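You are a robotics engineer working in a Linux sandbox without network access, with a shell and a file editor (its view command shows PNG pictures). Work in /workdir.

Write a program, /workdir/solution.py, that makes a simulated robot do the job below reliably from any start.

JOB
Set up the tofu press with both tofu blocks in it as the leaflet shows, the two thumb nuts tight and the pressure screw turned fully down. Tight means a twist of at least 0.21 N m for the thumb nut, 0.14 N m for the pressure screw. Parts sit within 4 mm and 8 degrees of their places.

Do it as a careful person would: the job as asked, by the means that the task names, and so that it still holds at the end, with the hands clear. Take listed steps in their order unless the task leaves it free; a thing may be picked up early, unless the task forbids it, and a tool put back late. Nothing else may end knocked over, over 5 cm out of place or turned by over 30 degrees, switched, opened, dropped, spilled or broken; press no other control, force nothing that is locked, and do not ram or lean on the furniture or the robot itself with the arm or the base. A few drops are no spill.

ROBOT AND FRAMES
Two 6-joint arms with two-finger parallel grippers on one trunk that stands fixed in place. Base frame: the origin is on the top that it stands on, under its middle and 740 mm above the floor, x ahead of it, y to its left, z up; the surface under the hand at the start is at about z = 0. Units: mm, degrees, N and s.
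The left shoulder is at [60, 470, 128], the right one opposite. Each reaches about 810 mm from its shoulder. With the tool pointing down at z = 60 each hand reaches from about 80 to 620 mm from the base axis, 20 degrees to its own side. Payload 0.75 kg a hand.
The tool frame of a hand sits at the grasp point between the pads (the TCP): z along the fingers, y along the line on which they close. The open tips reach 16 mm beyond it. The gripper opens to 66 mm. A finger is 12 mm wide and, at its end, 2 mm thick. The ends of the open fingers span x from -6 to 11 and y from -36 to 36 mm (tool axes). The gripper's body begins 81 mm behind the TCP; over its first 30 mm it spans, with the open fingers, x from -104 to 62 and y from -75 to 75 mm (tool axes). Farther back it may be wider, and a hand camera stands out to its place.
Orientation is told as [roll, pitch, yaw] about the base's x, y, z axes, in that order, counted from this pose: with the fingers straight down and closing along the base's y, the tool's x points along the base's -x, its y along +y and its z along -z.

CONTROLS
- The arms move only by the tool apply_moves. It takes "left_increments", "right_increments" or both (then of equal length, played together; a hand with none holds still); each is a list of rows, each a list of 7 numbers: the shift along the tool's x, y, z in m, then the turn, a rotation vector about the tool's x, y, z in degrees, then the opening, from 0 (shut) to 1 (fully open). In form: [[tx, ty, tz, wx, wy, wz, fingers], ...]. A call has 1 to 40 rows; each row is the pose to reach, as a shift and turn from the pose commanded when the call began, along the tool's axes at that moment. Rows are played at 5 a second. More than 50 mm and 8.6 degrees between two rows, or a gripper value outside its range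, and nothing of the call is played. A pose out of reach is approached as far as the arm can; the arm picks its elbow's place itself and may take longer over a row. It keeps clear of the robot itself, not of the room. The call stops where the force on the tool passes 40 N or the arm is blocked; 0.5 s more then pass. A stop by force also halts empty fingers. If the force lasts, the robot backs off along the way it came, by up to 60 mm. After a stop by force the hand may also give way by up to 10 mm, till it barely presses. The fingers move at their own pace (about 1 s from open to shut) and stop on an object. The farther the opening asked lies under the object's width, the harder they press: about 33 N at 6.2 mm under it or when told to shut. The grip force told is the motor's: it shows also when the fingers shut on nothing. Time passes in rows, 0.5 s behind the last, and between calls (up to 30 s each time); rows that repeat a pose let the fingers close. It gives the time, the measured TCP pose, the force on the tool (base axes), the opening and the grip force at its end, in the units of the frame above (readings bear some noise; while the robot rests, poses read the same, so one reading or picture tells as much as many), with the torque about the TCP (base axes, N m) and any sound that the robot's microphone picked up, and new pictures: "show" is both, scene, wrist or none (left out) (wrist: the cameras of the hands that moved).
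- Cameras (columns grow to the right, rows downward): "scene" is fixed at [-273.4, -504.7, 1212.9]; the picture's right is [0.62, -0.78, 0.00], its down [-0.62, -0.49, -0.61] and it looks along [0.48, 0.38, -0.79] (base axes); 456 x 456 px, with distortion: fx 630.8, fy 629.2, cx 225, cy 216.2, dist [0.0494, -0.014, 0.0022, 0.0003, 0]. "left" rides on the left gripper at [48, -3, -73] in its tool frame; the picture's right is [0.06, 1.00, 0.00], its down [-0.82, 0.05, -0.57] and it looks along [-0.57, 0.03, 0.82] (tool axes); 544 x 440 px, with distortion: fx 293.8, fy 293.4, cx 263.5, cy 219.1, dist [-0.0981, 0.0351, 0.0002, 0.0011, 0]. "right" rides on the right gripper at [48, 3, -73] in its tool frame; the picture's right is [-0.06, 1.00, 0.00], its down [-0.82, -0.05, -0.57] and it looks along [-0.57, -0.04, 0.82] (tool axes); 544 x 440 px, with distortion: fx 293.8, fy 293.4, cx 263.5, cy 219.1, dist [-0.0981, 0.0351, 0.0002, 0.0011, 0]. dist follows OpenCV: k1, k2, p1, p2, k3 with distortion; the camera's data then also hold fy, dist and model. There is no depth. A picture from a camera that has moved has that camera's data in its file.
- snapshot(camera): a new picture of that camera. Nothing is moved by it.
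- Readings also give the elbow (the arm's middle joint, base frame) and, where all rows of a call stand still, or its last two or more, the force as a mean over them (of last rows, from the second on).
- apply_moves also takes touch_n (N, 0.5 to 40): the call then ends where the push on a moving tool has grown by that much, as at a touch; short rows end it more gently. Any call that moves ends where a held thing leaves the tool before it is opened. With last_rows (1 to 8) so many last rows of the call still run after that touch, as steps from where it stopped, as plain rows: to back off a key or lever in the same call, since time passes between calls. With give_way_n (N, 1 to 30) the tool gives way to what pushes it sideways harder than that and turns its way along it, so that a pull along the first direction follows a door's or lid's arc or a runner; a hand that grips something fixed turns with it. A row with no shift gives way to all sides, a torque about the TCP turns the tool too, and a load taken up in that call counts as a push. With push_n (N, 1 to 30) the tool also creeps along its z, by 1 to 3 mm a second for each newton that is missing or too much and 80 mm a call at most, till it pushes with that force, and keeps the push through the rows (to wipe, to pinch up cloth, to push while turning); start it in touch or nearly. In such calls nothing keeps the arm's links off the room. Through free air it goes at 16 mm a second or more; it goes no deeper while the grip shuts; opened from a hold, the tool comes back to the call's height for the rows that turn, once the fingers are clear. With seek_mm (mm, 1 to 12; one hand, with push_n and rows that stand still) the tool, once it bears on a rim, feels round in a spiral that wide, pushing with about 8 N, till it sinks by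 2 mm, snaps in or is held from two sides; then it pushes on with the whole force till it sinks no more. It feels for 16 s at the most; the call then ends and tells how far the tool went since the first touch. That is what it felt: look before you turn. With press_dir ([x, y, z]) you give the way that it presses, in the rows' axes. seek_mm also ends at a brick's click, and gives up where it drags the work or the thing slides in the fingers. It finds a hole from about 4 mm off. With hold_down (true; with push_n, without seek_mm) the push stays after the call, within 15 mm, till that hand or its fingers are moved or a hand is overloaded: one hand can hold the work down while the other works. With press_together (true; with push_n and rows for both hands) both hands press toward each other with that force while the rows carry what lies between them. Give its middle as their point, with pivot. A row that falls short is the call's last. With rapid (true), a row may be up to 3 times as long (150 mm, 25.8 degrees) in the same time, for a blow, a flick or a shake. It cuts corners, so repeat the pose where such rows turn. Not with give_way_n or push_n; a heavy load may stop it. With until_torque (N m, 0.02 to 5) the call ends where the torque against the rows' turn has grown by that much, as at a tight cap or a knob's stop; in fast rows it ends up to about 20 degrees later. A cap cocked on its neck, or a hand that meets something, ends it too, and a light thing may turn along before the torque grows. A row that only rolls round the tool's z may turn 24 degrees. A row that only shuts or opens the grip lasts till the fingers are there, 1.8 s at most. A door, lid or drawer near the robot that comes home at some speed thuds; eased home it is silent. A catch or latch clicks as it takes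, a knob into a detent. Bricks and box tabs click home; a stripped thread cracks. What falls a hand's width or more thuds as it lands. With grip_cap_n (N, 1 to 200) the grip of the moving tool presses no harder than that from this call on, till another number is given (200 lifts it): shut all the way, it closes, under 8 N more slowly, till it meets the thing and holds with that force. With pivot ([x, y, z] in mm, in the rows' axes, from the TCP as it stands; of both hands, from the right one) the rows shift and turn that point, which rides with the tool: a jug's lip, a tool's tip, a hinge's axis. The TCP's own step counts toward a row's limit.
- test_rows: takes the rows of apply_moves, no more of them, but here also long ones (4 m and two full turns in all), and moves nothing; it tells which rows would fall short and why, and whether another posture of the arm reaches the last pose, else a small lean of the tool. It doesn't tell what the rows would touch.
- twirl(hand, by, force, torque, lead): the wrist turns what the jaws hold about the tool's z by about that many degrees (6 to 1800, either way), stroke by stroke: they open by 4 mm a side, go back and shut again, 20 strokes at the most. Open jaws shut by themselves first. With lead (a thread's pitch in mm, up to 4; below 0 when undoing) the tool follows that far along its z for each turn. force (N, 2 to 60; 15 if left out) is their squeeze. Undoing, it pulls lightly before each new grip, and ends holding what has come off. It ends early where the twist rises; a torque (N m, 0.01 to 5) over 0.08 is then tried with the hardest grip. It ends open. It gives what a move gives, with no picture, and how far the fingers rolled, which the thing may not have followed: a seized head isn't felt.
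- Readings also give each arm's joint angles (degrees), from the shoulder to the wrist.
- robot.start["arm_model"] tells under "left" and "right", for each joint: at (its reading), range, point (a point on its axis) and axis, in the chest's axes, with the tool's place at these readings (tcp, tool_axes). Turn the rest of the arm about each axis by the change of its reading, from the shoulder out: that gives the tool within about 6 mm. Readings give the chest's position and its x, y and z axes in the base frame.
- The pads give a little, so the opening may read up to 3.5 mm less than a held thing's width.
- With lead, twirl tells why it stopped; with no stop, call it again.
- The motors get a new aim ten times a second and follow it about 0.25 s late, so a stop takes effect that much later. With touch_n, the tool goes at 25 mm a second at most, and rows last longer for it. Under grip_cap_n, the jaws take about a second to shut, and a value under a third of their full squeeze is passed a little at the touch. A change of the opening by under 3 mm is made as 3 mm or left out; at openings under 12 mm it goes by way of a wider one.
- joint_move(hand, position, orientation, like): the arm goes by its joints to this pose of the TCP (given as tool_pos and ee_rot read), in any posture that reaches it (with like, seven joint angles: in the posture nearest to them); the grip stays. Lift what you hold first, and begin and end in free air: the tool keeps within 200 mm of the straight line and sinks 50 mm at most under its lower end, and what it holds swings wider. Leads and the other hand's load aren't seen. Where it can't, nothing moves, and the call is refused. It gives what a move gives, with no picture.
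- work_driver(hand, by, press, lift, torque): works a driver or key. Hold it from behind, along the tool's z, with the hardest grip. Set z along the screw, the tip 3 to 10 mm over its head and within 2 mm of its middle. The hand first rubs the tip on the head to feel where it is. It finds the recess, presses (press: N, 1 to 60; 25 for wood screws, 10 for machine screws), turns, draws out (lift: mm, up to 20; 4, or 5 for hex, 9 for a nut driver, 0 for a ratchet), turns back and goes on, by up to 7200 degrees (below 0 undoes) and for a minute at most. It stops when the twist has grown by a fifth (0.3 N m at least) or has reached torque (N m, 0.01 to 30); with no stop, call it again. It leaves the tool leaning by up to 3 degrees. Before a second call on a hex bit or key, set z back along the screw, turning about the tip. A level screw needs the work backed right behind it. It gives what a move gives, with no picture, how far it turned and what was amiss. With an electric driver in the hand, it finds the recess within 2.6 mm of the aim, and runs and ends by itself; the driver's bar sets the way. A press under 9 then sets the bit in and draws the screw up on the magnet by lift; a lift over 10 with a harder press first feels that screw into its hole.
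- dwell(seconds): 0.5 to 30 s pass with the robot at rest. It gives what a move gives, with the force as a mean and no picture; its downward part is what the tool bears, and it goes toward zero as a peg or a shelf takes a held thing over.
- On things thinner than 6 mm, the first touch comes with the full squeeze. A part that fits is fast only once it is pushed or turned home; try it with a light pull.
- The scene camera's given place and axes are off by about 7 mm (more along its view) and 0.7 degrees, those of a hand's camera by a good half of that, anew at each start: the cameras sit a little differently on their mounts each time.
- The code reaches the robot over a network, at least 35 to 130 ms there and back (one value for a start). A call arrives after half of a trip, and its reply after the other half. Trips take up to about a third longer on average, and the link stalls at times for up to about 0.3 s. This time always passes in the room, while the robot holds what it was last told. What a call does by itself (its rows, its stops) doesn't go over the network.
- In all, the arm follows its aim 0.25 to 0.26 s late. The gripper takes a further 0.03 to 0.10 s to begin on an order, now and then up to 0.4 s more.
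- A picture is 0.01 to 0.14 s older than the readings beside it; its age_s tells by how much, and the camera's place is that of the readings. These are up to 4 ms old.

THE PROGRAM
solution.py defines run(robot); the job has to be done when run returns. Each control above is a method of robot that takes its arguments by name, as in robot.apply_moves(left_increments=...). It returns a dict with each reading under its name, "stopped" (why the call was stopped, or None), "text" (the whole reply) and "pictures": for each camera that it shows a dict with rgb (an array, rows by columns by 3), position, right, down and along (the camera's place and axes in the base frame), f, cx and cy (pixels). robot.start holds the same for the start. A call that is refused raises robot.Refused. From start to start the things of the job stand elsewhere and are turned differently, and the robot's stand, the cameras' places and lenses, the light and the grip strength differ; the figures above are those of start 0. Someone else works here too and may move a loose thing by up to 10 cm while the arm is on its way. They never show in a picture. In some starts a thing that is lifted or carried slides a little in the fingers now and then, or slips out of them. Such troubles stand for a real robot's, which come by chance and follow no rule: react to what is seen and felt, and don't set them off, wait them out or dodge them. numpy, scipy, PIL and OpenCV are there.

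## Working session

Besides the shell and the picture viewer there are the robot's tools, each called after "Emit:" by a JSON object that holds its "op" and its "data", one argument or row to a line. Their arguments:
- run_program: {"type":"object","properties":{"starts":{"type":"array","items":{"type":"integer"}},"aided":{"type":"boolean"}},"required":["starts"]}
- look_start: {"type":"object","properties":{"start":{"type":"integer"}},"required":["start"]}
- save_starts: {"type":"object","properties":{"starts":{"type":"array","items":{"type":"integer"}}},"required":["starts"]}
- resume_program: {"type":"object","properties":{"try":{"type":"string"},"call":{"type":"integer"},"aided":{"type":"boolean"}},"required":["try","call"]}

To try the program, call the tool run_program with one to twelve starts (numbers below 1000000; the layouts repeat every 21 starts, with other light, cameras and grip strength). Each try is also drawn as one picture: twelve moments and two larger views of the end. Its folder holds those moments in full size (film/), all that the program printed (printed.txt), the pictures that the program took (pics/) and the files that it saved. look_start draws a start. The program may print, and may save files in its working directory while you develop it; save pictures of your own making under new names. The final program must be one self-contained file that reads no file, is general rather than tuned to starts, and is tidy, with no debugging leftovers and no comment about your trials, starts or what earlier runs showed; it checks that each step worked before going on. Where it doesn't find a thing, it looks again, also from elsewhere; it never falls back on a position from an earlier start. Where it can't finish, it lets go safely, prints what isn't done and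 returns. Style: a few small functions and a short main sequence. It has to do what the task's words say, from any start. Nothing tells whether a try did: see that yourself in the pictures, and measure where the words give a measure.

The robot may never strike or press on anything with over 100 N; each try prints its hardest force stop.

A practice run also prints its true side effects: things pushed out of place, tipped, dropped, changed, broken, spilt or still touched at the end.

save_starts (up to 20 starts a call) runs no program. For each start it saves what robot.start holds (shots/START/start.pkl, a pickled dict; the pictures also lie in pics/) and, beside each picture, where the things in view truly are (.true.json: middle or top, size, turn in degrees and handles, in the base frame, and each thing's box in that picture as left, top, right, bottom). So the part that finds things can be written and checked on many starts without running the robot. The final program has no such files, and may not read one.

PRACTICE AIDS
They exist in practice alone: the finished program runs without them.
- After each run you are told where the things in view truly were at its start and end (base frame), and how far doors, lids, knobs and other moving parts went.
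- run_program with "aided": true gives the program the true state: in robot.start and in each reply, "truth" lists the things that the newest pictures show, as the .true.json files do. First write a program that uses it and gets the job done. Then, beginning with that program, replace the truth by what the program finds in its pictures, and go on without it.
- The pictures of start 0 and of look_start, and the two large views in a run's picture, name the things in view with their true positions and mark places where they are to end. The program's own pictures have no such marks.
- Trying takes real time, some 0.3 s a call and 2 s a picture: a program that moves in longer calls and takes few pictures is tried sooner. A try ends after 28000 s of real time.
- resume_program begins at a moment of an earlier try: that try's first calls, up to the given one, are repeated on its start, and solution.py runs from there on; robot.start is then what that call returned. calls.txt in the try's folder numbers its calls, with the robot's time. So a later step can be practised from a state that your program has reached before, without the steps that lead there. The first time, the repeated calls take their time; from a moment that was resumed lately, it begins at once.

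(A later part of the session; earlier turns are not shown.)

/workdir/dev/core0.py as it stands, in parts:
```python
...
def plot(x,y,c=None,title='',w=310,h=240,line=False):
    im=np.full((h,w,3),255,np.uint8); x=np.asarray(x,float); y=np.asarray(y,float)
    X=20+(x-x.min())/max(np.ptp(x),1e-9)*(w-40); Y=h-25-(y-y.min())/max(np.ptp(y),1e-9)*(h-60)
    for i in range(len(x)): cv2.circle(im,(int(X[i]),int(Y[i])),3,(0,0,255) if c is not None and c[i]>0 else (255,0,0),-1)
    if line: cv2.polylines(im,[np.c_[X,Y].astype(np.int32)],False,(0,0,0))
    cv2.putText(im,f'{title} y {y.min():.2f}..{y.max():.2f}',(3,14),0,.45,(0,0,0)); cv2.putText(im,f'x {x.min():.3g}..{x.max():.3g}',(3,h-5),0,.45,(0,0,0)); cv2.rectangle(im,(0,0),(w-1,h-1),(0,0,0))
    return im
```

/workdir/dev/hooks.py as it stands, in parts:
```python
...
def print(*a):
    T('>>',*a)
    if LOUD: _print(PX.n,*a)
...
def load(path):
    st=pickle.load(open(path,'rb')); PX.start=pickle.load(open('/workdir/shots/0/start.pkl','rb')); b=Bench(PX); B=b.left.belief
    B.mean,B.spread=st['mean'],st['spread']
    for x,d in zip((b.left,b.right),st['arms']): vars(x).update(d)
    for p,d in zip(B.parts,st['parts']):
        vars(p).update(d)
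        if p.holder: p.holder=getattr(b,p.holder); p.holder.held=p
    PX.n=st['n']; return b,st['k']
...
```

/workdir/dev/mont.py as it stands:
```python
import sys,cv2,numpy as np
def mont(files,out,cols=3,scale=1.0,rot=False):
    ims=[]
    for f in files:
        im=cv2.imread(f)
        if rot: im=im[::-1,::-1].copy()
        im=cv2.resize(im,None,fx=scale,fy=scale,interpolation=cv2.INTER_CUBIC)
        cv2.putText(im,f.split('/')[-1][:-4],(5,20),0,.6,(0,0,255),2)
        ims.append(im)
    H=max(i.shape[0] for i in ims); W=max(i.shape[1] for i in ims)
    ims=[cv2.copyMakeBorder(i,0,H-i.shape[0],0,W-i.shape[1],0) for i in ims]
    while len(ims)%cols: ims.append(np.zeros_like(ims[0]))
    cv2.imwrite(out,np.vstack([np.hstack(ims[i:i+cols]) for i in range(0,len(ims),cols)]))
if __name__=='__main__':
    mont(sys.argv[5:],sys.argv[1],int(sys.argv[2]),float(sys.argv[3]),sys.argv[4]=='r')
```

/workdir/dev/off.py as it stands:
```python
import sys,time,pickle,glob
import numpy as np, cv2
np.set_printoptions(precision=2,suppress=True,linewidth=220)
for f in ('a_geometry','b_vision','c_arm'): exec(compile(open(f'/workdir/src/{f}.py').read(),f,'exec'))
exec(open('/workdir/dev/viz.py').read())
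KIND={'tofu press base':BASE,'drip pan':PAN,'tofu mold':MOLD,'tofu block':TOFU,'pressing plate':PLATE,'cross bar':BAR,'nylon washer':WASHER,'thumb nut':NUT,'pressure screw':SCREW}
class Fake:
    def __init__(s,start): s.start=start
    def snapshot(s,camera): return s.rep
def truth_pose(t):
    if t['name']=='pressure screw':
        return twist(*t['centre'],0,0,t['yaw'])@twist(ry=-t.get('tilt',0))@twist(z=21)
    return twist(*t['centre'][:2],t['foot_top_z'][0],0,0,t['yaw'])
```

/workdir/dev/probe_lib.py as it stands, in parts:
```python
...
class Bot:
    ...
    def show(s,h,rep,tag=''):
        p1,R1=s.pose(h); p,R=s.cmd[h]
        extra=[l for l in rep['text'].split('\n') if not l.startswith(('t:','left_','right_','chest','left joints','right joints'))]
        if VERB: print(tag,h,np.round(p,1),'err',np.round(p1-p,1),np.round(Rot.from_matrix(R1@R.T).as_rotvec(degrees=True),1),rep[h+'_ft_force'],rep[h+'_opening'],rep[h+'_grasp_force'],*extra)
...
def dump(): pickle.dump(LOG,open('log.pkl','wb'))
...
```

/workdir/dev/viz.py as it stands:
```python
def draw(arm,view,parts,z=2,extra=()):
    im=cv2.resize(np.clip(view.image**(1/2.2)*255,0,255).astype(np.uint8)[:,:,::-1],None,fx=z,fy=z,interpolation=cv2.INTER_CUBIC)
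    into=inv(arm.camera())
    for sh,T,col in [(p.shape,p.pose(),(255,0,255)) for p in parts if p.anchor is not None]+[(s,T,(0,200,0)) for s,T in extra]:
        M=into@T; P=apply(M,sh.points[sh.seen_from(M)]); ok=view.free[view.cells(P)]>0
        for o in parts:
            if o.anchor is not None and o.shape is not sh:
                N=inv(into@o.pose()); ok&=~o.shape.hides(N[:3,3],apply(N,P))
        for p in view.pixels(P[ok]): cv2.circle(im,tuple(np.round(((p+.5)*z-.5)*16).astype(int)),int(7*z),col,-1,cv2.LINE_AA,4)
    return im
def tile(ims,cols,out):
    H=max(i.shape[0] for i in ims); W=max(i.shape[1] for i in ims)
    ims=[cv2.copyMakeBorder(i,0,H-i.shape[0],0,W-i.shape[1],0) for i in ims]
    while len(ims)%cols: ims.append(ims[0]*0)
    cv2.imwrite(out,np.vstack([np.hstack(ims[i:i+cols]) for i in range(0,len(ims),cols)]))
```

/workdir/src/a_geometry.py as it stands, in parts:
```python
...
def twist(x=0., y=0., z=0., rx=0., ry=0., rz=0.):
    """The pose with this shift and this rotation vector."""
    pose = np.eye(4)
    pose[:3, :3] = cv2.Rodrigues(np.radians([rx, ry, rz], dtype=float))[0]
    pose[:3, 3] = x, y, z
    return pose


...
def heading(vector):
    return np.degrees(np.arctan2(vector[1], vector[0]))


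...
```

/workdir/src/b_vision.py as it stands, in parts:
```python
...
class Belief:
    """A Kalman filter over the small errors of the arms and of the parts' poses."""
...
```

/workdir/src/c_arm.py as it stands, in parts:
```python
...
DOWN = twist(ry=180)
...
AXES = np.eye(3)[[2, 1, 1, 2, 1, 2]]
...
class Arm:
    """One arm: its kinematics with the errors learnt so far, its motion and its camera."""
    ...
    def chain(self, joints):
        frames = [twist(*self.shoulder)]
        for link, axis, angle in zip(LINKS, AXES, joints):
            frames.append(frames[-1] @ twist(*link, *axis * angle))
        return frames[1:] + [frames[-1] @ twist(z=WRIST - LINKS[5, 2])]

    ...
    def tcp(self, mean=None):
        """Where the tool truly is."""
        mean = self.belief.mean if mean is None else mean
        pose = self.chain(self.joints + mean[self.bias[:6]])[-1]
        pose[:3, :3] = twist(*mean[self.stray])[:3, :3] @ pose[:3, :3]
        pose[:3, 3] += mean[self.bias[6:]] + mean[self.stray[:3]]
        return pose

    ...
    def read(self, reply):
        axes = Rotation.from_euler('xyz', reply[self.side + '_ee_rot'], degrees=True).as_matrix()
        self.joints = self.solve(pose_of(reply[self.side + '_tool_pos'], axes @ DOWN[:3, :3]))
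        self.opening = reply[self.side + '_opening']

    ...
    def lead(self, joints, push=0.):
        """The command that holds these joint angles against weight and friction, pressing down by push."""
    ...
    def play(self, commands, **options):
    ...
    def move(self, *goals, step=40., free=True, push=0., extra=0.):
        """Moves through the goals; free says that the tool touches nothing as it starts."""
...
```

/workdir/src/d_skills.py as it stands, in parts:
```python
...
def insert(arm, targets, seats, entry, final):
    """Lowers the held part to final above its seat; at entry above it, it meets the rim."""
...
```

```bash
cd /workdir; cat > dev/show.sh <<'E'
#!/bin/bash
# show.sh run cols scale n1 n2 ...
r=$1; c=$2; s=$3; shift 3; f=""; for n in "$@"; do f="$f runs/$r/$(printf 'v%04d.jpg' $n)"; done
python3 dev/mont.py dev/m1.png $c $s n $f
E
chmod +x dev/show.sh; ls runs/009_start0/*.jpg | sed 's/.*v0*//;s/.jpg//' | tr '\n' ' '; awk '$1>=56 && $1<=81 || $1>=110' runs/009_start0/trace.txt | cut -c1-170; python3 -c "
import json,glob
print([t for t in json.load(open('shots/0/pics/000_scene.true.json')) if 'base' in t['name']] if 0 else open(glob.glob('shots/0/pics/*scene.true.json')[0]).read()[:400])"
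```

```text
3 5 7 9 26 28 44 46 48 50 52 54 60 62 64 81 83 85 97 99 101 118 120 122 56 apply l [219.4 387.   28.3] F [ 0.3 -1.6  2.8] M 0.01 op 18.0 0.1 
57 apply l [219.8 386.8  28. ] F [ 3.1 -3.3  1.5] M 0.01 op 2.3 32.7 {'grip_cap_n': 200}
58 apply l [219.7 386.8  28. ] F [ 2.9 -2.5  2.4] M 0.02 op 2.3 32.8 
59 apply l [219.6 386.5  69.9] F [ 0.   0.2 -4.6] M 0.0 op 2.3 33.0 
60    obs drip pan True 0.00 0.68 0.68 0.42 0.69 166.00 shift [ 0.9  0.3  0.1 -0.5 -0.5  0.2] at [253.9 358.8  42.7]
61 apply l [212.3 -57.9  85.1] F [ 0.6 -0.6  1.5] M -0.06 op 2.3 33.1 
62    obs base False 0.00 0.39 0.44 0.23 0.88 71.00 shift [-0.  0.  0. -0.  0. -0.] at [237.8 -12.3  -0.1]
62    obs drip pan True 0.00 0.72 0.74 0.57 0.76 164.00 shift [-0.   0.1 -0.1  0.2 -0.2 -0. ] at [237.7 -14.9  57. ]
63 apply l [211.7 -54.8  62.5] F [-0.4  0.   0.6] M -0.05 op 2.3 32.7 
64    obs base False 1.00 0.44 0.44 0.57 0.59 77.00 shift [ 0.  0.  0.  0. -0. -0.] at [237.8 -12.3  -0.1]
64    obs drip pan True 0.00 0.71 0.72 0.57 0.77 163.00 shift [-0.  0. -0. -0. -0. -0.] at [237.1 -11.4  35. ]
65 apply l [211.8 -55.8  58.1] F [-0.3 -1.7  1.3] M -0.06 op 2.3 33.4 
66 apply l [211.9 -55.3  56. ] F [-0.7 -2.2  0.4] M 0.03 op 2.3 33.3 
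67 apply l [213.2 -56.9  59.1] F [ 1.9 -7.1 -2. ] M -0.06 op 2.3 32.9 
68 apply l [212.3 -56.1  59.4] F [ 0.6 -3.5 -2.9] M 0.03 op 2.3 32.6 
69 apply l [211.3 -54.8  59.2] F [ 1.2  0.1 -3. ] M 0.05 op 2.3 33.3 
70 apply l [211.8 -56.8  59.8] F [ 2.8 -5.8 -1.7] M -0.07 op 2.3 33.0 
71 apply l [212.  -53.2  54.7] F [ 2.7 -5.1 -2.8] M -0.04 op 2.3 33.5 
72 apply l [212.2 -55.   56.6] F [ 0.4  0.3 -4. ] M -0.04 op 2.3 32.8 
73 apply l [212.7 -56.7  59.6] F [-0.6  0.6 -3.7] M -0.05 op 2.3 32.8 
74 apply l [212.1 -55.   54.4] F [ 0.5 -4.2  0.2] M 0.04 op 2.3 32.6 
75 apply l [212.2 -54.4  48.8] F [-0.1 -1.3  1.1] M 0.0 op 2.3 33.1 
75 >> entered -5.6 [0.1 1.1]
76 apply l [212.2 -54.4  48.4] F [ 1.4 -2.6  0.7] M 0.01 op 2.3 33.3 
76 >> lowered 2.9 [0.1 1.1]
77 apply l [212.  -54.2  48.2] F [-0.3 -1.2  1.5] M 0.05 op 18.3 0.1 
78 apply l [212.1 -54.1  48. ] F [-0.2 -0.5  0.6] M 0.01 op 18.3 0.1 
79 apply l [211.6 -54.3  94.3] F [ 0.2 -0.2 -3.1] M 0.01 op 18.3 0.1 
80 apply l [212.1 -55.5  96.2] F [ 1.7 -6.9 -0.5] M 0.01 op 66.1 0.1 
81    obs base True 0.00 0.67 0.67 0.47 0.93 248.00 shift [-0.1  0.9  0.  -0.   0.  -0. ] at [237.7 -11.4  -0.1]
81    obs drip pan True 0.00 0.85 0.84 0.77 0.68 201.00 shift [-0.2 -0.1 -0.5 -0.2 -1.3  0.2] at [237.9 -12.2  17.4]
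81 >> drip pan off [-0.5  0.7 -0.5 -0.2 -1.2  0.3]
81 >> == step 2 mold
110 apply l [237.7 -47.  104.4] F [ 2.7 -9.8 -0.1] M -0.04 op 4.1 33.4 
111 apply l [237.7 -47.1 106.4] F [ 0.8 -3.8 -2. ] M -0.01 op 4.1 33.1 
112 apply l [237.6 -47.3  98.6] F [ 0.8 -1.   0.9] M -0.03 op 4.1 32.9 
112 >> entered -4.2 [0.5 0.1]
113 apply l [237.7 -48.4  88.8] F [ 1.5 -2.4  4.8] M -0.04 op 4.1 32.5 
113 >> lowered 3.9 [ 0.6 -1. ]
114 apply l [237.3 -47.2  82.9] F [ 1.1 -5.2  2. ] M -0.05 op 20.0 0.0 
115 apply l [237.2 -47.2  82.7] F [ 1.  -2.8  2. ] M 0.0 op 20.0 0.1 
116 apply l [236.3 -47.6 125.4] F [-1.9  7.5 -2.4] M -0.06 op 20.0 0.1 
117 apply l [236.3 -48.  128.9] F [ 0.6  1.  -0.6] M -0.03 op 66.1 0.1 
118    obs base False 0.00 0.49 0.48 0.16 0.84 220.00 shift [ 0.  0. -0. -0. -0. -0.] at [237.5 -11.4  -0.1]
118    obs mold True 0.00 0.82 0.82 0.74 0.98 277.00 shift [-0.3  1.4  2.3  0.4 -0.3  0.3] at [237.7 -12.8  22.3]
118 >> mold off [-0.4  1.6  2.3  0.5 -0.3  0.3]
118 >> == step 3 first tofu block
119 apply l [476.4 292.3 109.3] F [ 0.7 -0.4  1.5] M 0.1 op 66.1 0.1 
120    obs tofu block True 0.00 0.87 0.87 0.70 0.77 88.00 shift [-0.9  0.9 -0.1 -0.   0.1 -0.2] at [469.1 293.8  -1.4]
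120    obs tofu block True 0.00 0.76 0.76 0.86 0.84 75.00 shift [ 0.7  2.3  3.2 -0.5 -0.   0.1] at [460.1 371.3  -0.4]
121 apply l [468.6 293.8  69.4] F [ 0.1 -0.1  2.2] M 0.07 op 66.1 0.1 
122    obs tofu block True 0.00 0.77 0.77 0.50 0.77 88.00 shift [-0.1  0.1  0.   0.   0.1 -0. ] at [469.1 293.8  -1.5]
122    obs tofu block True 0.00 0.65 0.64 0.71 0.81 60.00 shift [ 0.  -0.  -0.1  0.1 -0.   0. ] at [460.  371.4  -0.5]
123 apply l [468.4 293.4  63.1] F [-1.1  0.8  1.8] M -0.08 op 66.1 0.0 
124 apply l [470.4 292.5  46.5] F [ 0.  -0.8  2.2] M 0.06 op 66.1 0.0 
125 apply l [468.7 293.3  45. ] F [-0.6  1.   1.7] M -0.05 op 66.1 0.1 
126 apply l [467.6 293.1  44.3] F [ 1.1 -0.9  1.9] M 0.04 op 49.3 3.5 {'grip_cap_n': 4.5}
127 apply l [467.7 293.1  43.9] F [ 1.2 -0.7  4.6] M -0.04 op 46.1 5.6 
{"time_s": 0.0, "things": [{"name": "tofu press base", "centre": [290.0, 47.0, 71.0], "size": [230.0, 130.0, 141.0], "yaw": -14.0, "tilt": 0, "foot_top_z": [0.0, 141.0], "box": [126, 202, 242, 306]}, {"name": "drip pan", "centre": [257.0, 359.0, 14.0], "size": [127.0, 83.0, 20.0], "yaw": 81.0, "tilt": 0, "foot_top_z": [4.0, 24.0], "box": [48, 172, 107, 224]}, {"name": "tofu mold", "centre": [366.0
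```

```bash
cd /workdir; dev/show.sh 009_start0 3 0.64 44 52 60 64 81 101 118 120 122
```

```text
(no output)
```

View /workdir/dev/m1.png

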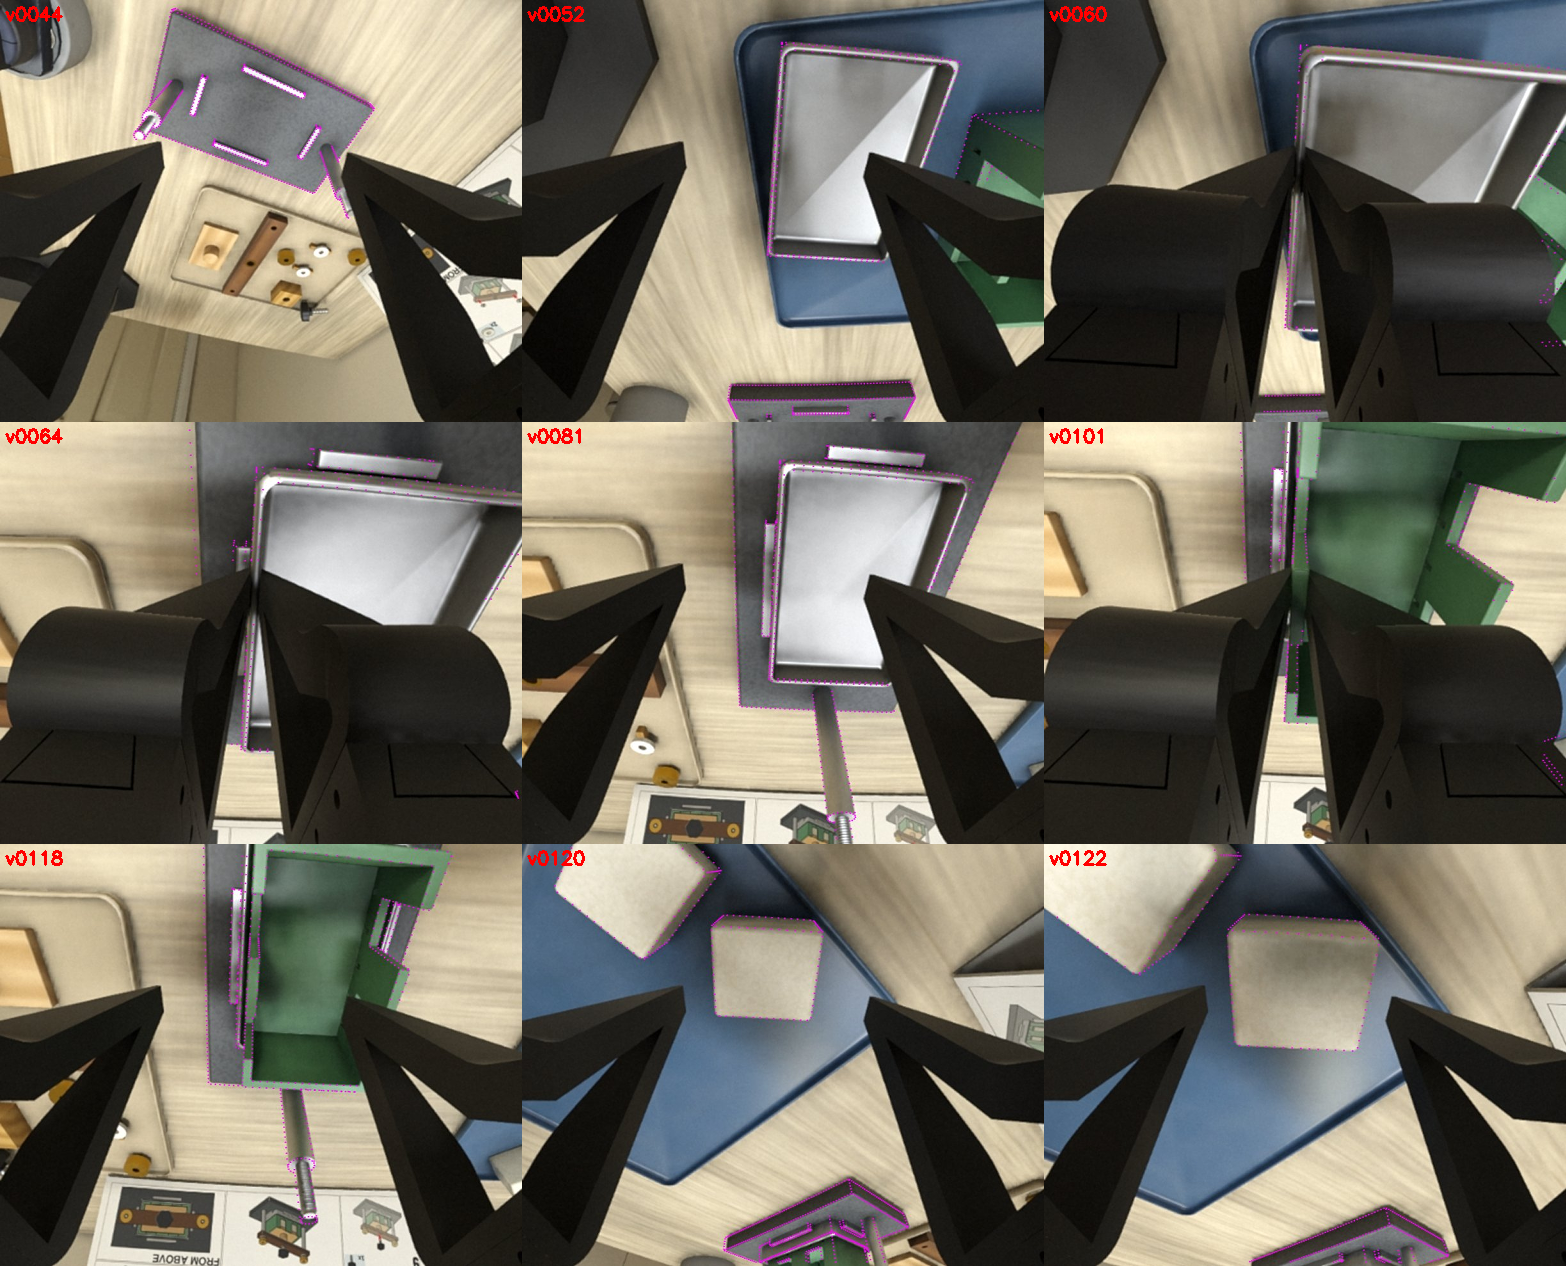

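```bash
cd /workdir; cat > dev/z2.py <<'E'
exec(open('/workdir/dev/off.py').read())
fs=sorted(glob.glob('runs/009_start0/pics/*_left.png')); print(len(fs))
a=cv2.imread(fs[9]); b=cv2.imread(fs[-1]); c=cv2.imread(fs[2]); d=cv2.imread(fs[-3])
g=lambda im: (255*(im/255.)**.6).astype(np.uint8)
tile([cv2.resize(g(x),None,fx=3,fy=3,interpolation=cv2.INTER_CUBIC) for x in(a[320:440,190:440],b[330:440,190:440],c[0:190,130:380],d[250:440,200:450])],2,'dev/m1.png')
st=pickle.load(open('runs/009_start0/ck3.pkl','rb')); print(st['mean'][:15]); print([(p['name'],heading(p['anchor'][:,0]),p['anchor'][:3,3]) for p in st['parts'] if p['anchor'] is not None])
import json; print([t for t in json.load(open(glob.glob('shots/0/pics/*scene.true.json')[0]))['things'] if 'block' in t['name']])
E
python3 dev/z2.py
```

```text
25
[-0.35  0.28 -0.58  1.11  1.84  3.48  0.16 -0.64 -2.23  0.08  0.08 -0.92  0.02 -0.02  0.01]
[('base', np.float64(-0.44323595834702917), array([238.21, -13.37,  -0.08])), ('drip pan', np.float64(179.4378696144531), array([237.66, -12.28,  17.92])), ('mold', np.float64(179.39627911318985), array([237.39, -11.42,  19.94])), ('tofu block', np.float64(41.00126691438367), array([468.91, 294.62,   1.24])), ('tofu block', np.float64(89.7438447250751), array([459.53, 369.82,   3.21]))]
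[{'name': 'tofu block', 'centre': [461.0, 372.0, 24.0], 'size': [49.0, 55.0, 40.0], 'yaw': -90.0, 'tilt': 0, 'foot_top_z': [4.0, 44.0], 'box': [117, 132, 146, 160]}, {'name': 'tofu block', 'centre': [471.0, 295.0, 24.0], 'size': [49.0, 55.0, 40.0], 'yaw': -139.0, 'tilt': 0, 'foot_top_z': [4.0, 44.0], 'box': [145, 145, 168, 168]}]
```

View /workdir/dev/m1.png

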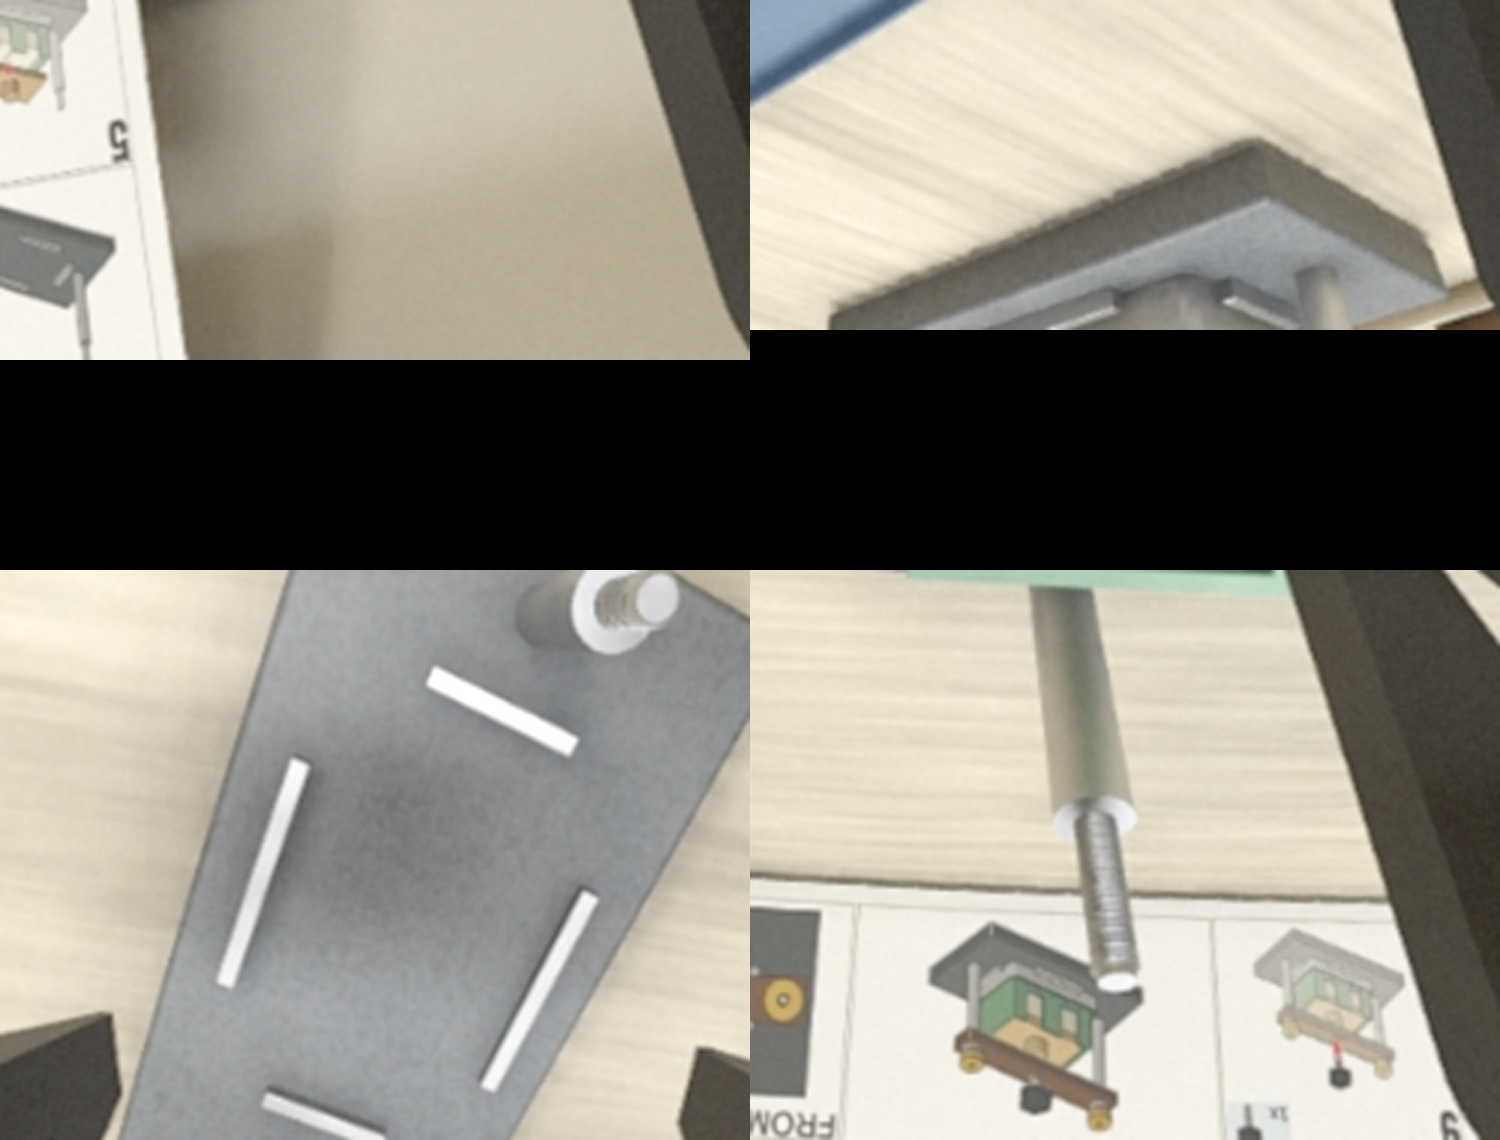

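```bash
cd /workdir; cat > dev/e2.py <<'E'
def run(robot):
    import pickle
    b=Belief(); a=Arm(robot,'right',b); l=Arm(robot,'left',b)
    l.move(twist(250,420,260)@DOWN)
    g=twist(330,-10,175,rz=60)@DOWN; a.move(twist(z=40)@g); a.move(g); out={}
    for j,st in((4,.05),(3,.05),(0,.05),(2,.1),(1,.1)):
        a.ways[:]=0; a.play([a.lead(a.joints)]*3); c=a.command.copy(); P=a.chain(a.joints); ax=P[j][:3,:3]@AXES[j]; d=np.cross(ax,P[-1][:3,3]-P[j][:3,3]); out[j]=[]
        for k in [*range(0,13),*range(11,-13,-1),*range(-11,6)]:
            r=a.play([c+np.eye(6)[j]*k*st]*2); p=np.array(r['right_tool_pos'])
            out[j].append((k*st,np.degrees((p-P[-1][:3,3])@d/(d@d)),np.degrees(1/norm(d))))
    pickle.dump(out,open('log.pkl','wb'))
    for r in robot.start['truth'][:0]: print(r)
E
cat src/a_geometry.py src/b_vision.py src/c_arm.py dev/e2.py > solution.py
```

```text
(no output)
```

Emit:
{"op": "resume_program", "data": {
  "try": "009_start0",
  "call": 118,
  "aided": true
}}

```text
start 0: the program crashed; ended at 174 s after 0 calls; force stops 0; side effects: none; picture: runs/010_start0/film.png
truly, at the start (base frame, mm): tofu press base middle [290.0, 47.0, 71.0], turned -14.0 degrees; drip pan middle [257.0, 359.0, 14.0], turned 81.0 degrees; tofu mold middle [366.0, 327.0, 35.0], turned -90.0 degrees; tofu block middle [461.0, 372.0, 24.0], turned -90.0 degrees; tofu block middle [471.0, 295.0, 24.0], turned -139.0 degrees; pressing plate middle [263.0, -250.0, 19.0], turned -90.0 degrees; cross bar middle [333.0, -250.0, 12.0], turned -90.0 degrees; nylon washer middle [431.0, -180.0, 15.0], turned -90.0 degrees; nylon washer middle [431.0, -240.0, 15.0], turned -90.0 degrees; thumb nut middle [497.0, -170.0, 12.0], turned 57.0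 degrees; thumb nut middle [385.0, -218.0, 12.0], turned 11.0 degrees; pressure screw middle [513.0, -337.0, 24.0], turned 29.0 degrees; blue prep tray middle [358.0, 317.0, 6.0], turned -90.0 degrees; beige prep tray middle [366.0, -250.0, 15.0], turned -90.0 degrees; tofu press leaflet middle [641.0, -15.0, 133.0], turned -91.0 degrees; napkin middle [322.0, 564.0, 17.0], its own corners [[263.0, 627.0, 1.0], [244.0, 487.0, 1.0], [401.0, 498.0, 1.0], [384.0, 644.0, 1.0]], 25% lying open
truly, at the end (base frame, mm): tofu press base middle [240.0, -10.0, 71.0], turned -1.0 degrees; drip pan middle [240.0, -11.0, 32.0], turned 179.0 degrees; tofu mold middle [241.0, -12.0, 57.0], turned 0.0 degrees; tofu block middle [461.0, 372.0, 24.0], turned -90.0 degrees; tofu block middle [471.0, 295.0, 24.0], turned -139.0 degrees; pressing plate middle [263.0, -250.0, 19.0], turned -90.0 degrees; cross bar middle [333.0, -250.0, 12.0], turned -90.0 degrees; nylon washer middle [431.0, -180.0, 15.0], turned -90.0 degrees; nylon washer middle [431.0, -240.0, 15.0], turned -90.0 degrees; thumb nut middle [497.0, -170.0, 12.0], turned 57.0 degrees; thumb nut middle [385.0, -218.0, 12.0], turned 11.0 degrees; pressure screw middle [513.0, -337.0, 24.0], turned 29.0 degrees; beige prep tray middle [366.0, -250.0, 15.0], turned -90.0 degrees; tofu press leaflet middle [641.0, -15.0, 133.0], turned -91.0 degrees; blue prep tray middle [358.0, 317.0, 6.0], turned -90.0 degrees
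Traceback (most recent call last):
  File "solution.py", line 606, in run
    b=Belief(); a=Arm(robot,'right',b); l=Arm(robot,'left',b)
                  ~~~^^^^^^^^^^^^^^^^^
  File "solution.py", line 467, in __init__
    picture = robot.start['pictures'][side]
              ~~~~~~~~~~~~~~~~~~~~~~~^^^^^^
KeyError: 'right'
```

```bash
cd /workdir; python3 - <<'E'
s=open('dev/e2.py').read()
s=s.replace("    b=Belief(); a=","""    print([t for t in robot.start['truth'] if 'pan' in t['name'] or 'mold' in t['name']])
    class R: pass
    r=R(); r.start=pickle.load(open('/workdir/shots/0/start.pkl','rb')); r.apply_moves=robot.apply_moves; rep=robot.dwell(seconds=.5); robot=r
    b=Belief(); a=""").replace("    l.move(twist(250","    a.read(rep); l.read(rep); l.move(twist(z=100)@l.tcp(),twist(250").replace("    for r in robot.start['truth'][:0]: print(r)\n","")
open('dev/e2.py','w').write(s)
E
cat src/a_geometry.py src/b_vision.py src/c_arm.py dev/e2.py > solution.py
```

```text
(no output)
```

Emit:
{"op": "resume_program", "data": {
  "try": "009_start0",
  "call": 118,
  "aided": true
}}

```text
start 0: the program ran to its end; ended at 458 s after 279 calls; force stops 0; side effects: none; picture: runs/011_start0/film.png
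truly, at the start (base frame, mm): tofu press base middle [290.0, 47.0, 71.0], turned -14.0 degrees; drip pan middle [257.0, 359.0, 14.0], turned 81.0 degrees; tofu mold middle [366.0, 327.0, 35.0], turned -90.0 degrees; tofu block middle [461.0, 372.0, 24.0], turned -90.0 degrees; tofu block middle [471.0, 295.0, 24.0], turned -139.0 degrees; pressing plate middle [263.0, -250.0, 19.0], turned -90.0 degrees; cross bar middle [333.0, -250.0, 12.0], turned -90.0 degrees; nylon washer middle [431.0, -180.0, 15.0], turned -90.0 degrees; nylon washer middle [431.0, -240.0, 15.0], turned -90.0 degrees; thumb nut middle [497.0, -170.0, 12.0], turned 57.0 degrees; thumb nut middle [385.0, -218.0, 12.0], turned 11.0 degrees; pressure screw middle [513.0, -337.0, 24.0], turned 29.0 degrees; blue prep tray middle [358.0, 317.0, 6.0], turned -90.0 degrees; beige prep tray middle [366.0, -250.0, 15.0], turned -90.0 degrees; tofu press leaflet middle [641.0, -15.0, 133.0], turned -91.0 degrees; napkin middle [322.0, 564.0, 17.0], its own corners [[263.0, 627.0, 1.0], [244.0, 487.0, 1.0], [401.0, 498.0, 1.0], [384.0, 644.0, 1.0]], 25% lying open
truly, at the end (base frame, mm): tofu press base middle [240.0, -10.0, 71.0], turned -1.0 degrees; drip pan middle [240.0, -11.0, 32.0], turned 179.0 degrees; tofu mold middle [241.0, -12.0, 57.0], turned 0.0 degrees; tofu block middle [461.0, 372.0, 24.0], turned -90.0 degrees; tofu block middle [471.0, 295.0, 24.0], turned -139.0 degrees; pressing plate middle [263.0, -250.0, 19.0], turned -90.0 degrees; cross bar middle [333.0, -250.0, 12.0], turned -90.0 degrees; nylon washer middle [431.0, -180.0, 15.0], turned -90.0 degrees; nylon washer middle [431.0, -240.0, 15.0], turned -90.0 degrees; thumb nut middle [497.0, -170.0, 12.0], turned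 57.0 degrees; thumb nut middle [385.0, -218.0, 12.0], turned 11.0 degrees; pressure screw middle [513.0, -337.0, 24.0], turned 29.0 degrees; napkin middle [322.0, 564.0, 17.0], its own corners [[263.0, 627.0, 1.0], [244.0, 487.0, 1.0], [401.0, 498.0, 1.0], [384.0, 644.0, 1.0]], 25% lying open; blue prep tray middle [358.0, 317.0, 6.0], turned -90.0 degrees; beige prep tray middle [366.0, -250.0, 15.0], turned -90.0 degrees; tofu press leaflet middle [641.0, -15.0, 133.0], turned -91.0 degrees
[{'name': 'drip pan', 'centre': [240.0, -11.0, 32.0], 'size': [127.0, 83.0, 20.0], 'yaw': 179.0, 'tilt': 0, 'foot_top_z': [22.0, 42.0]}, {'name': 'tofu mold', 'centre': [241.0, -12.0, 57.0], 'size': [114.0, 70.0, 62.0], 'yaw': 0.0, 'tilt': 0, 'foot_top_z': [26.0, 88.0]}]
```

```bash
cd /workdir; python3 - <<'E'
import sys; sys.path.insert(0,'dev')
from core0 import *
o=pickle.load(open('runs/011_start0/log.pkl','rb'))
tile([plot(np.array(v)[:,0],np.array(v)[:,1],None,f'j{j} deg; 1mm={v[0][2]:.2f}',500,380,True) for j,v in o.items()],3,'dev/m1.png')
E
```

```text
(no output)
```

View /workdir/dev/m1.png

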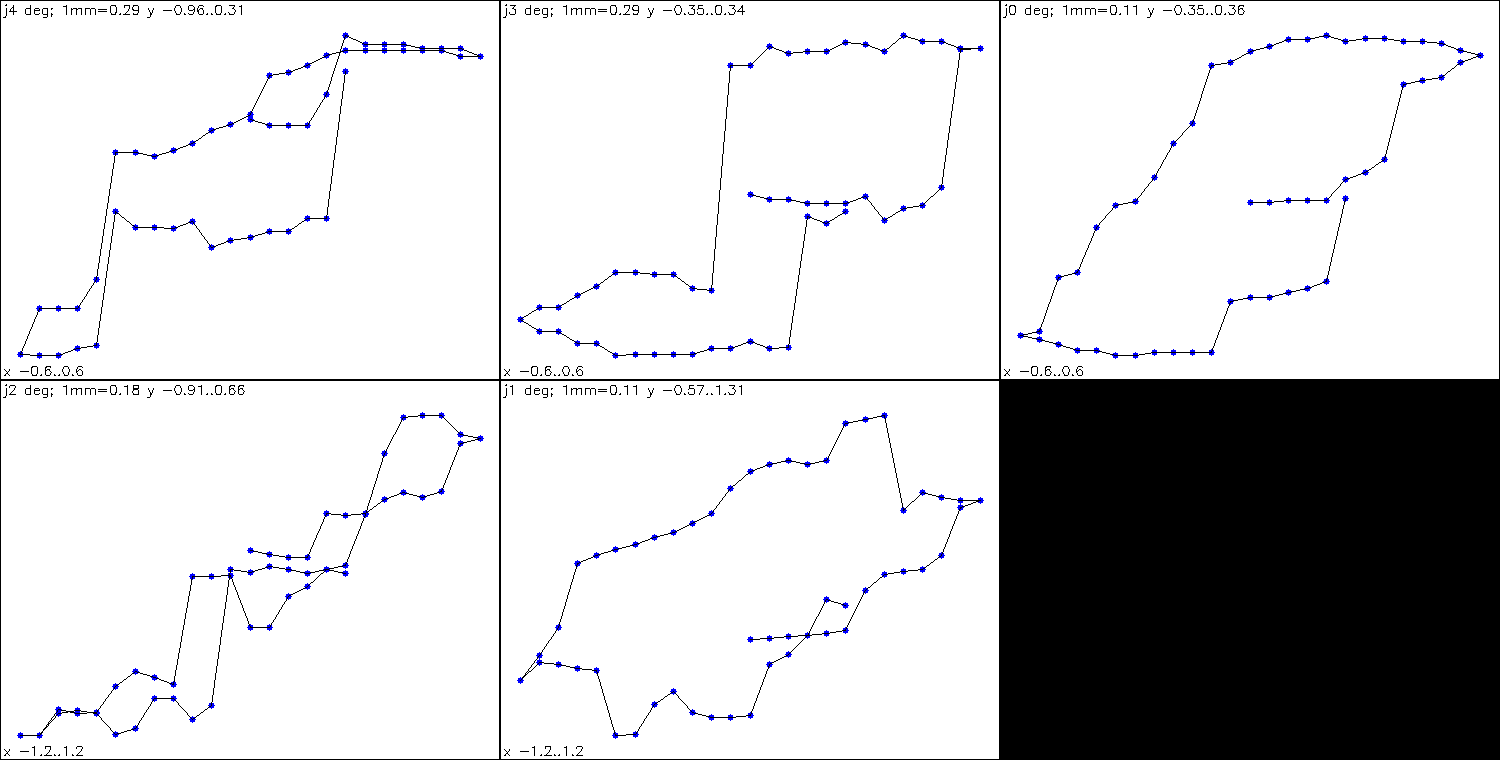

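```bash
cd /workdir; python3 - <<'E'
s=open('dev/e2.py').read()
s=s.replace("for j,st in((4,.05),(3,.05),(0,.05),(2,.1),(1,.1)):","for j,st,wg in((5,.2,()),(4,.05,(.8,)),(4,.05,(1.5,)),(4,.05,(1.5,-1.5)),(3,.05,(1.5,-1.5)),(0,.05,(1.5,-1.5)),(2,.1,(1.5,-1.5)),(1,.12,(1.5,-1.5))):")
s=s.replace("out[j]=[]","out[j,wg]=[]").replace("[*range(0,13),*range(11,-13,-1),*range(-11,6)]","[*range(0,10),*range(8,-10,-1),*range(-8,2)]")
s=s.replace("r=a.play([c+np.eye(6)[j]*k*st]*2)","r=a.play([c+np.eye(6)[j]*k*st+np.eye(6)[5]*w for w in(*wg,0,0)])")
s=s.replace("out[j].append((k*st,np.degrees((p-P[-1][:3,3])@d/(d@d)),np.degrees(1/norm(d))))","out[j,wg].append((k*st,a.joints[5] if j==5 else np.degrees((p-P[-1][:3,3])@d/(d@d)),np.degrees(1/(norm(d)+1e-3))))")
s=s.replace("    print([t for t in robot.start['truth'] if 'pan' in t['name'] or 'mold' in t['name']])\n","")
open('dev/e2.py','w').write(s)
E
cat src/a_geometry.py src/b_vision.py src/c_arm.py dev/e2.py > solution.py
```

```text
(no output)
```

Emit:
{"op": "resume_program", "data": {
  "try": "009_start0",
  "call": 118,
  "aided": true
}}

```text
start 0: the program ran to its end; ended at 587 s after 316 calls; force stops 0; side effects: none; picture: runs/012_start0/film.png
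truly, at the start (base frame, mm): tofu press base middle [290.0, 47.0, 71.0], turned -14.0 degrees; drip pan middle [257.0, 359.0, 14.0], turned 81.0 degrees; tofu mold middle [366.0, 327.0, 35.0], turned -90.0 degrees; tofu block middle [461.0, 372.0, 24.0], turned -90.0 degrees; tofu block middle [471.0, 295.0, 24.0], turned -139.0 degrees; pressing plate middle [263.0, -250.0, 19.0], turned -90.0 degrees; cross bar middle [333.0, -250.0, 12.0], turned -90.0 degrees; nylon washer middle [431.0, -180.0, 15.0], turned -90.0 degrees; nylon washer middle [431.0, -240.0, 15.0], turned -90.0 degrees; thumb nut middle [497.0, -170.0, 12.0], turned 57.0 degrees; thumb nut middle [385.0, -218.0, 12.0], turned 11.0 degrees; pressure screw middle [513.0, -337.0, 24.0], turned 29.0 degrees; blue prep tray middle [358.0, 317.0, 6.0], turned -90.0 degrees; beige prep tray middle [366.0, -250.0, 15.0], turned -90.0 degrees; tofu press leaflet middle [641.0, -15.0, 133.0], turned -91.0 degrees; napkin middle [322.0, 564.0, 17.0], its own corners [[263.0, 627.0, 1.0], [244.0, 487.0, 1.0], [401.0, 498.0, 1.0], [384.0, 644.0, 1.0]], 25% lying open
truly, at the end (base frame, mm): tofu press base middle [240.0, -10.0, 71.0], turned -1.0 degrees; drip pan middle [240.0, -11.0, 32.0], turned 179.0 degrees; tofu mold middle [241.0, -12.0, 57.0], turned 0.0 degrees; tofu block middle [461.0, 372.0, 24.0], turned -90.0 degrees; tofu block middle [471.0, 295.0, 24.0], turned -139.0 degrees; pressing plate middle [263.0, -250.0, 19.0], turned -90.0 degrees; cross bar middle [333.0, -250.0, 12.0], turned -90.0 degrees; nylon washer middle [431.0, -180.0, 15.0], turned -90.0 degrees; nylon washer middle [431.0, -240.0, 15.0], turned -90.0 degrees; thumb nut middle [497.0, -170.0, 12.0], turned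 57.0 degrees; thumb nut middle [385.0, -218.0, 12.0], turned 11.0 degrees; pressure screw middle [513.0, -337.0, 24.0], turned 29.0 degrees; napkin middle [322.0, 564.0, 17.0], its own corners [[263.0, 627.0, 1.0], [244.0, 487.0, 1.0], [401.0, 498.0, 1.0], [384.0, 644.0, 1.0]], 25% lying open; blue prep tray middle [358.0, 317.0, 6.0], turned -90.0 degrees; beige prep tray middle [366.0, -250.0, 15.0], turned -90.0 degrees; tofu press leaflet middle [641.0, -15.0, 133.0], turned -91.0 degrees
```

```bash
cd /workdir; python3 - <<'E'
import sys; sys.path.insert(0,'dev')
from core0 import *
o=pickle.load(open('runs/012_start0/log.pkl','rb'))
tile([plot(np.array(v)[:,0],np.array(v)[:,1],None,f'{j} 1mm={v[0][2]:.2f}'[:28],380,300,True) for j,v in o.items()],4,'dev/m1.png')
E
```

```text
(no output)
```

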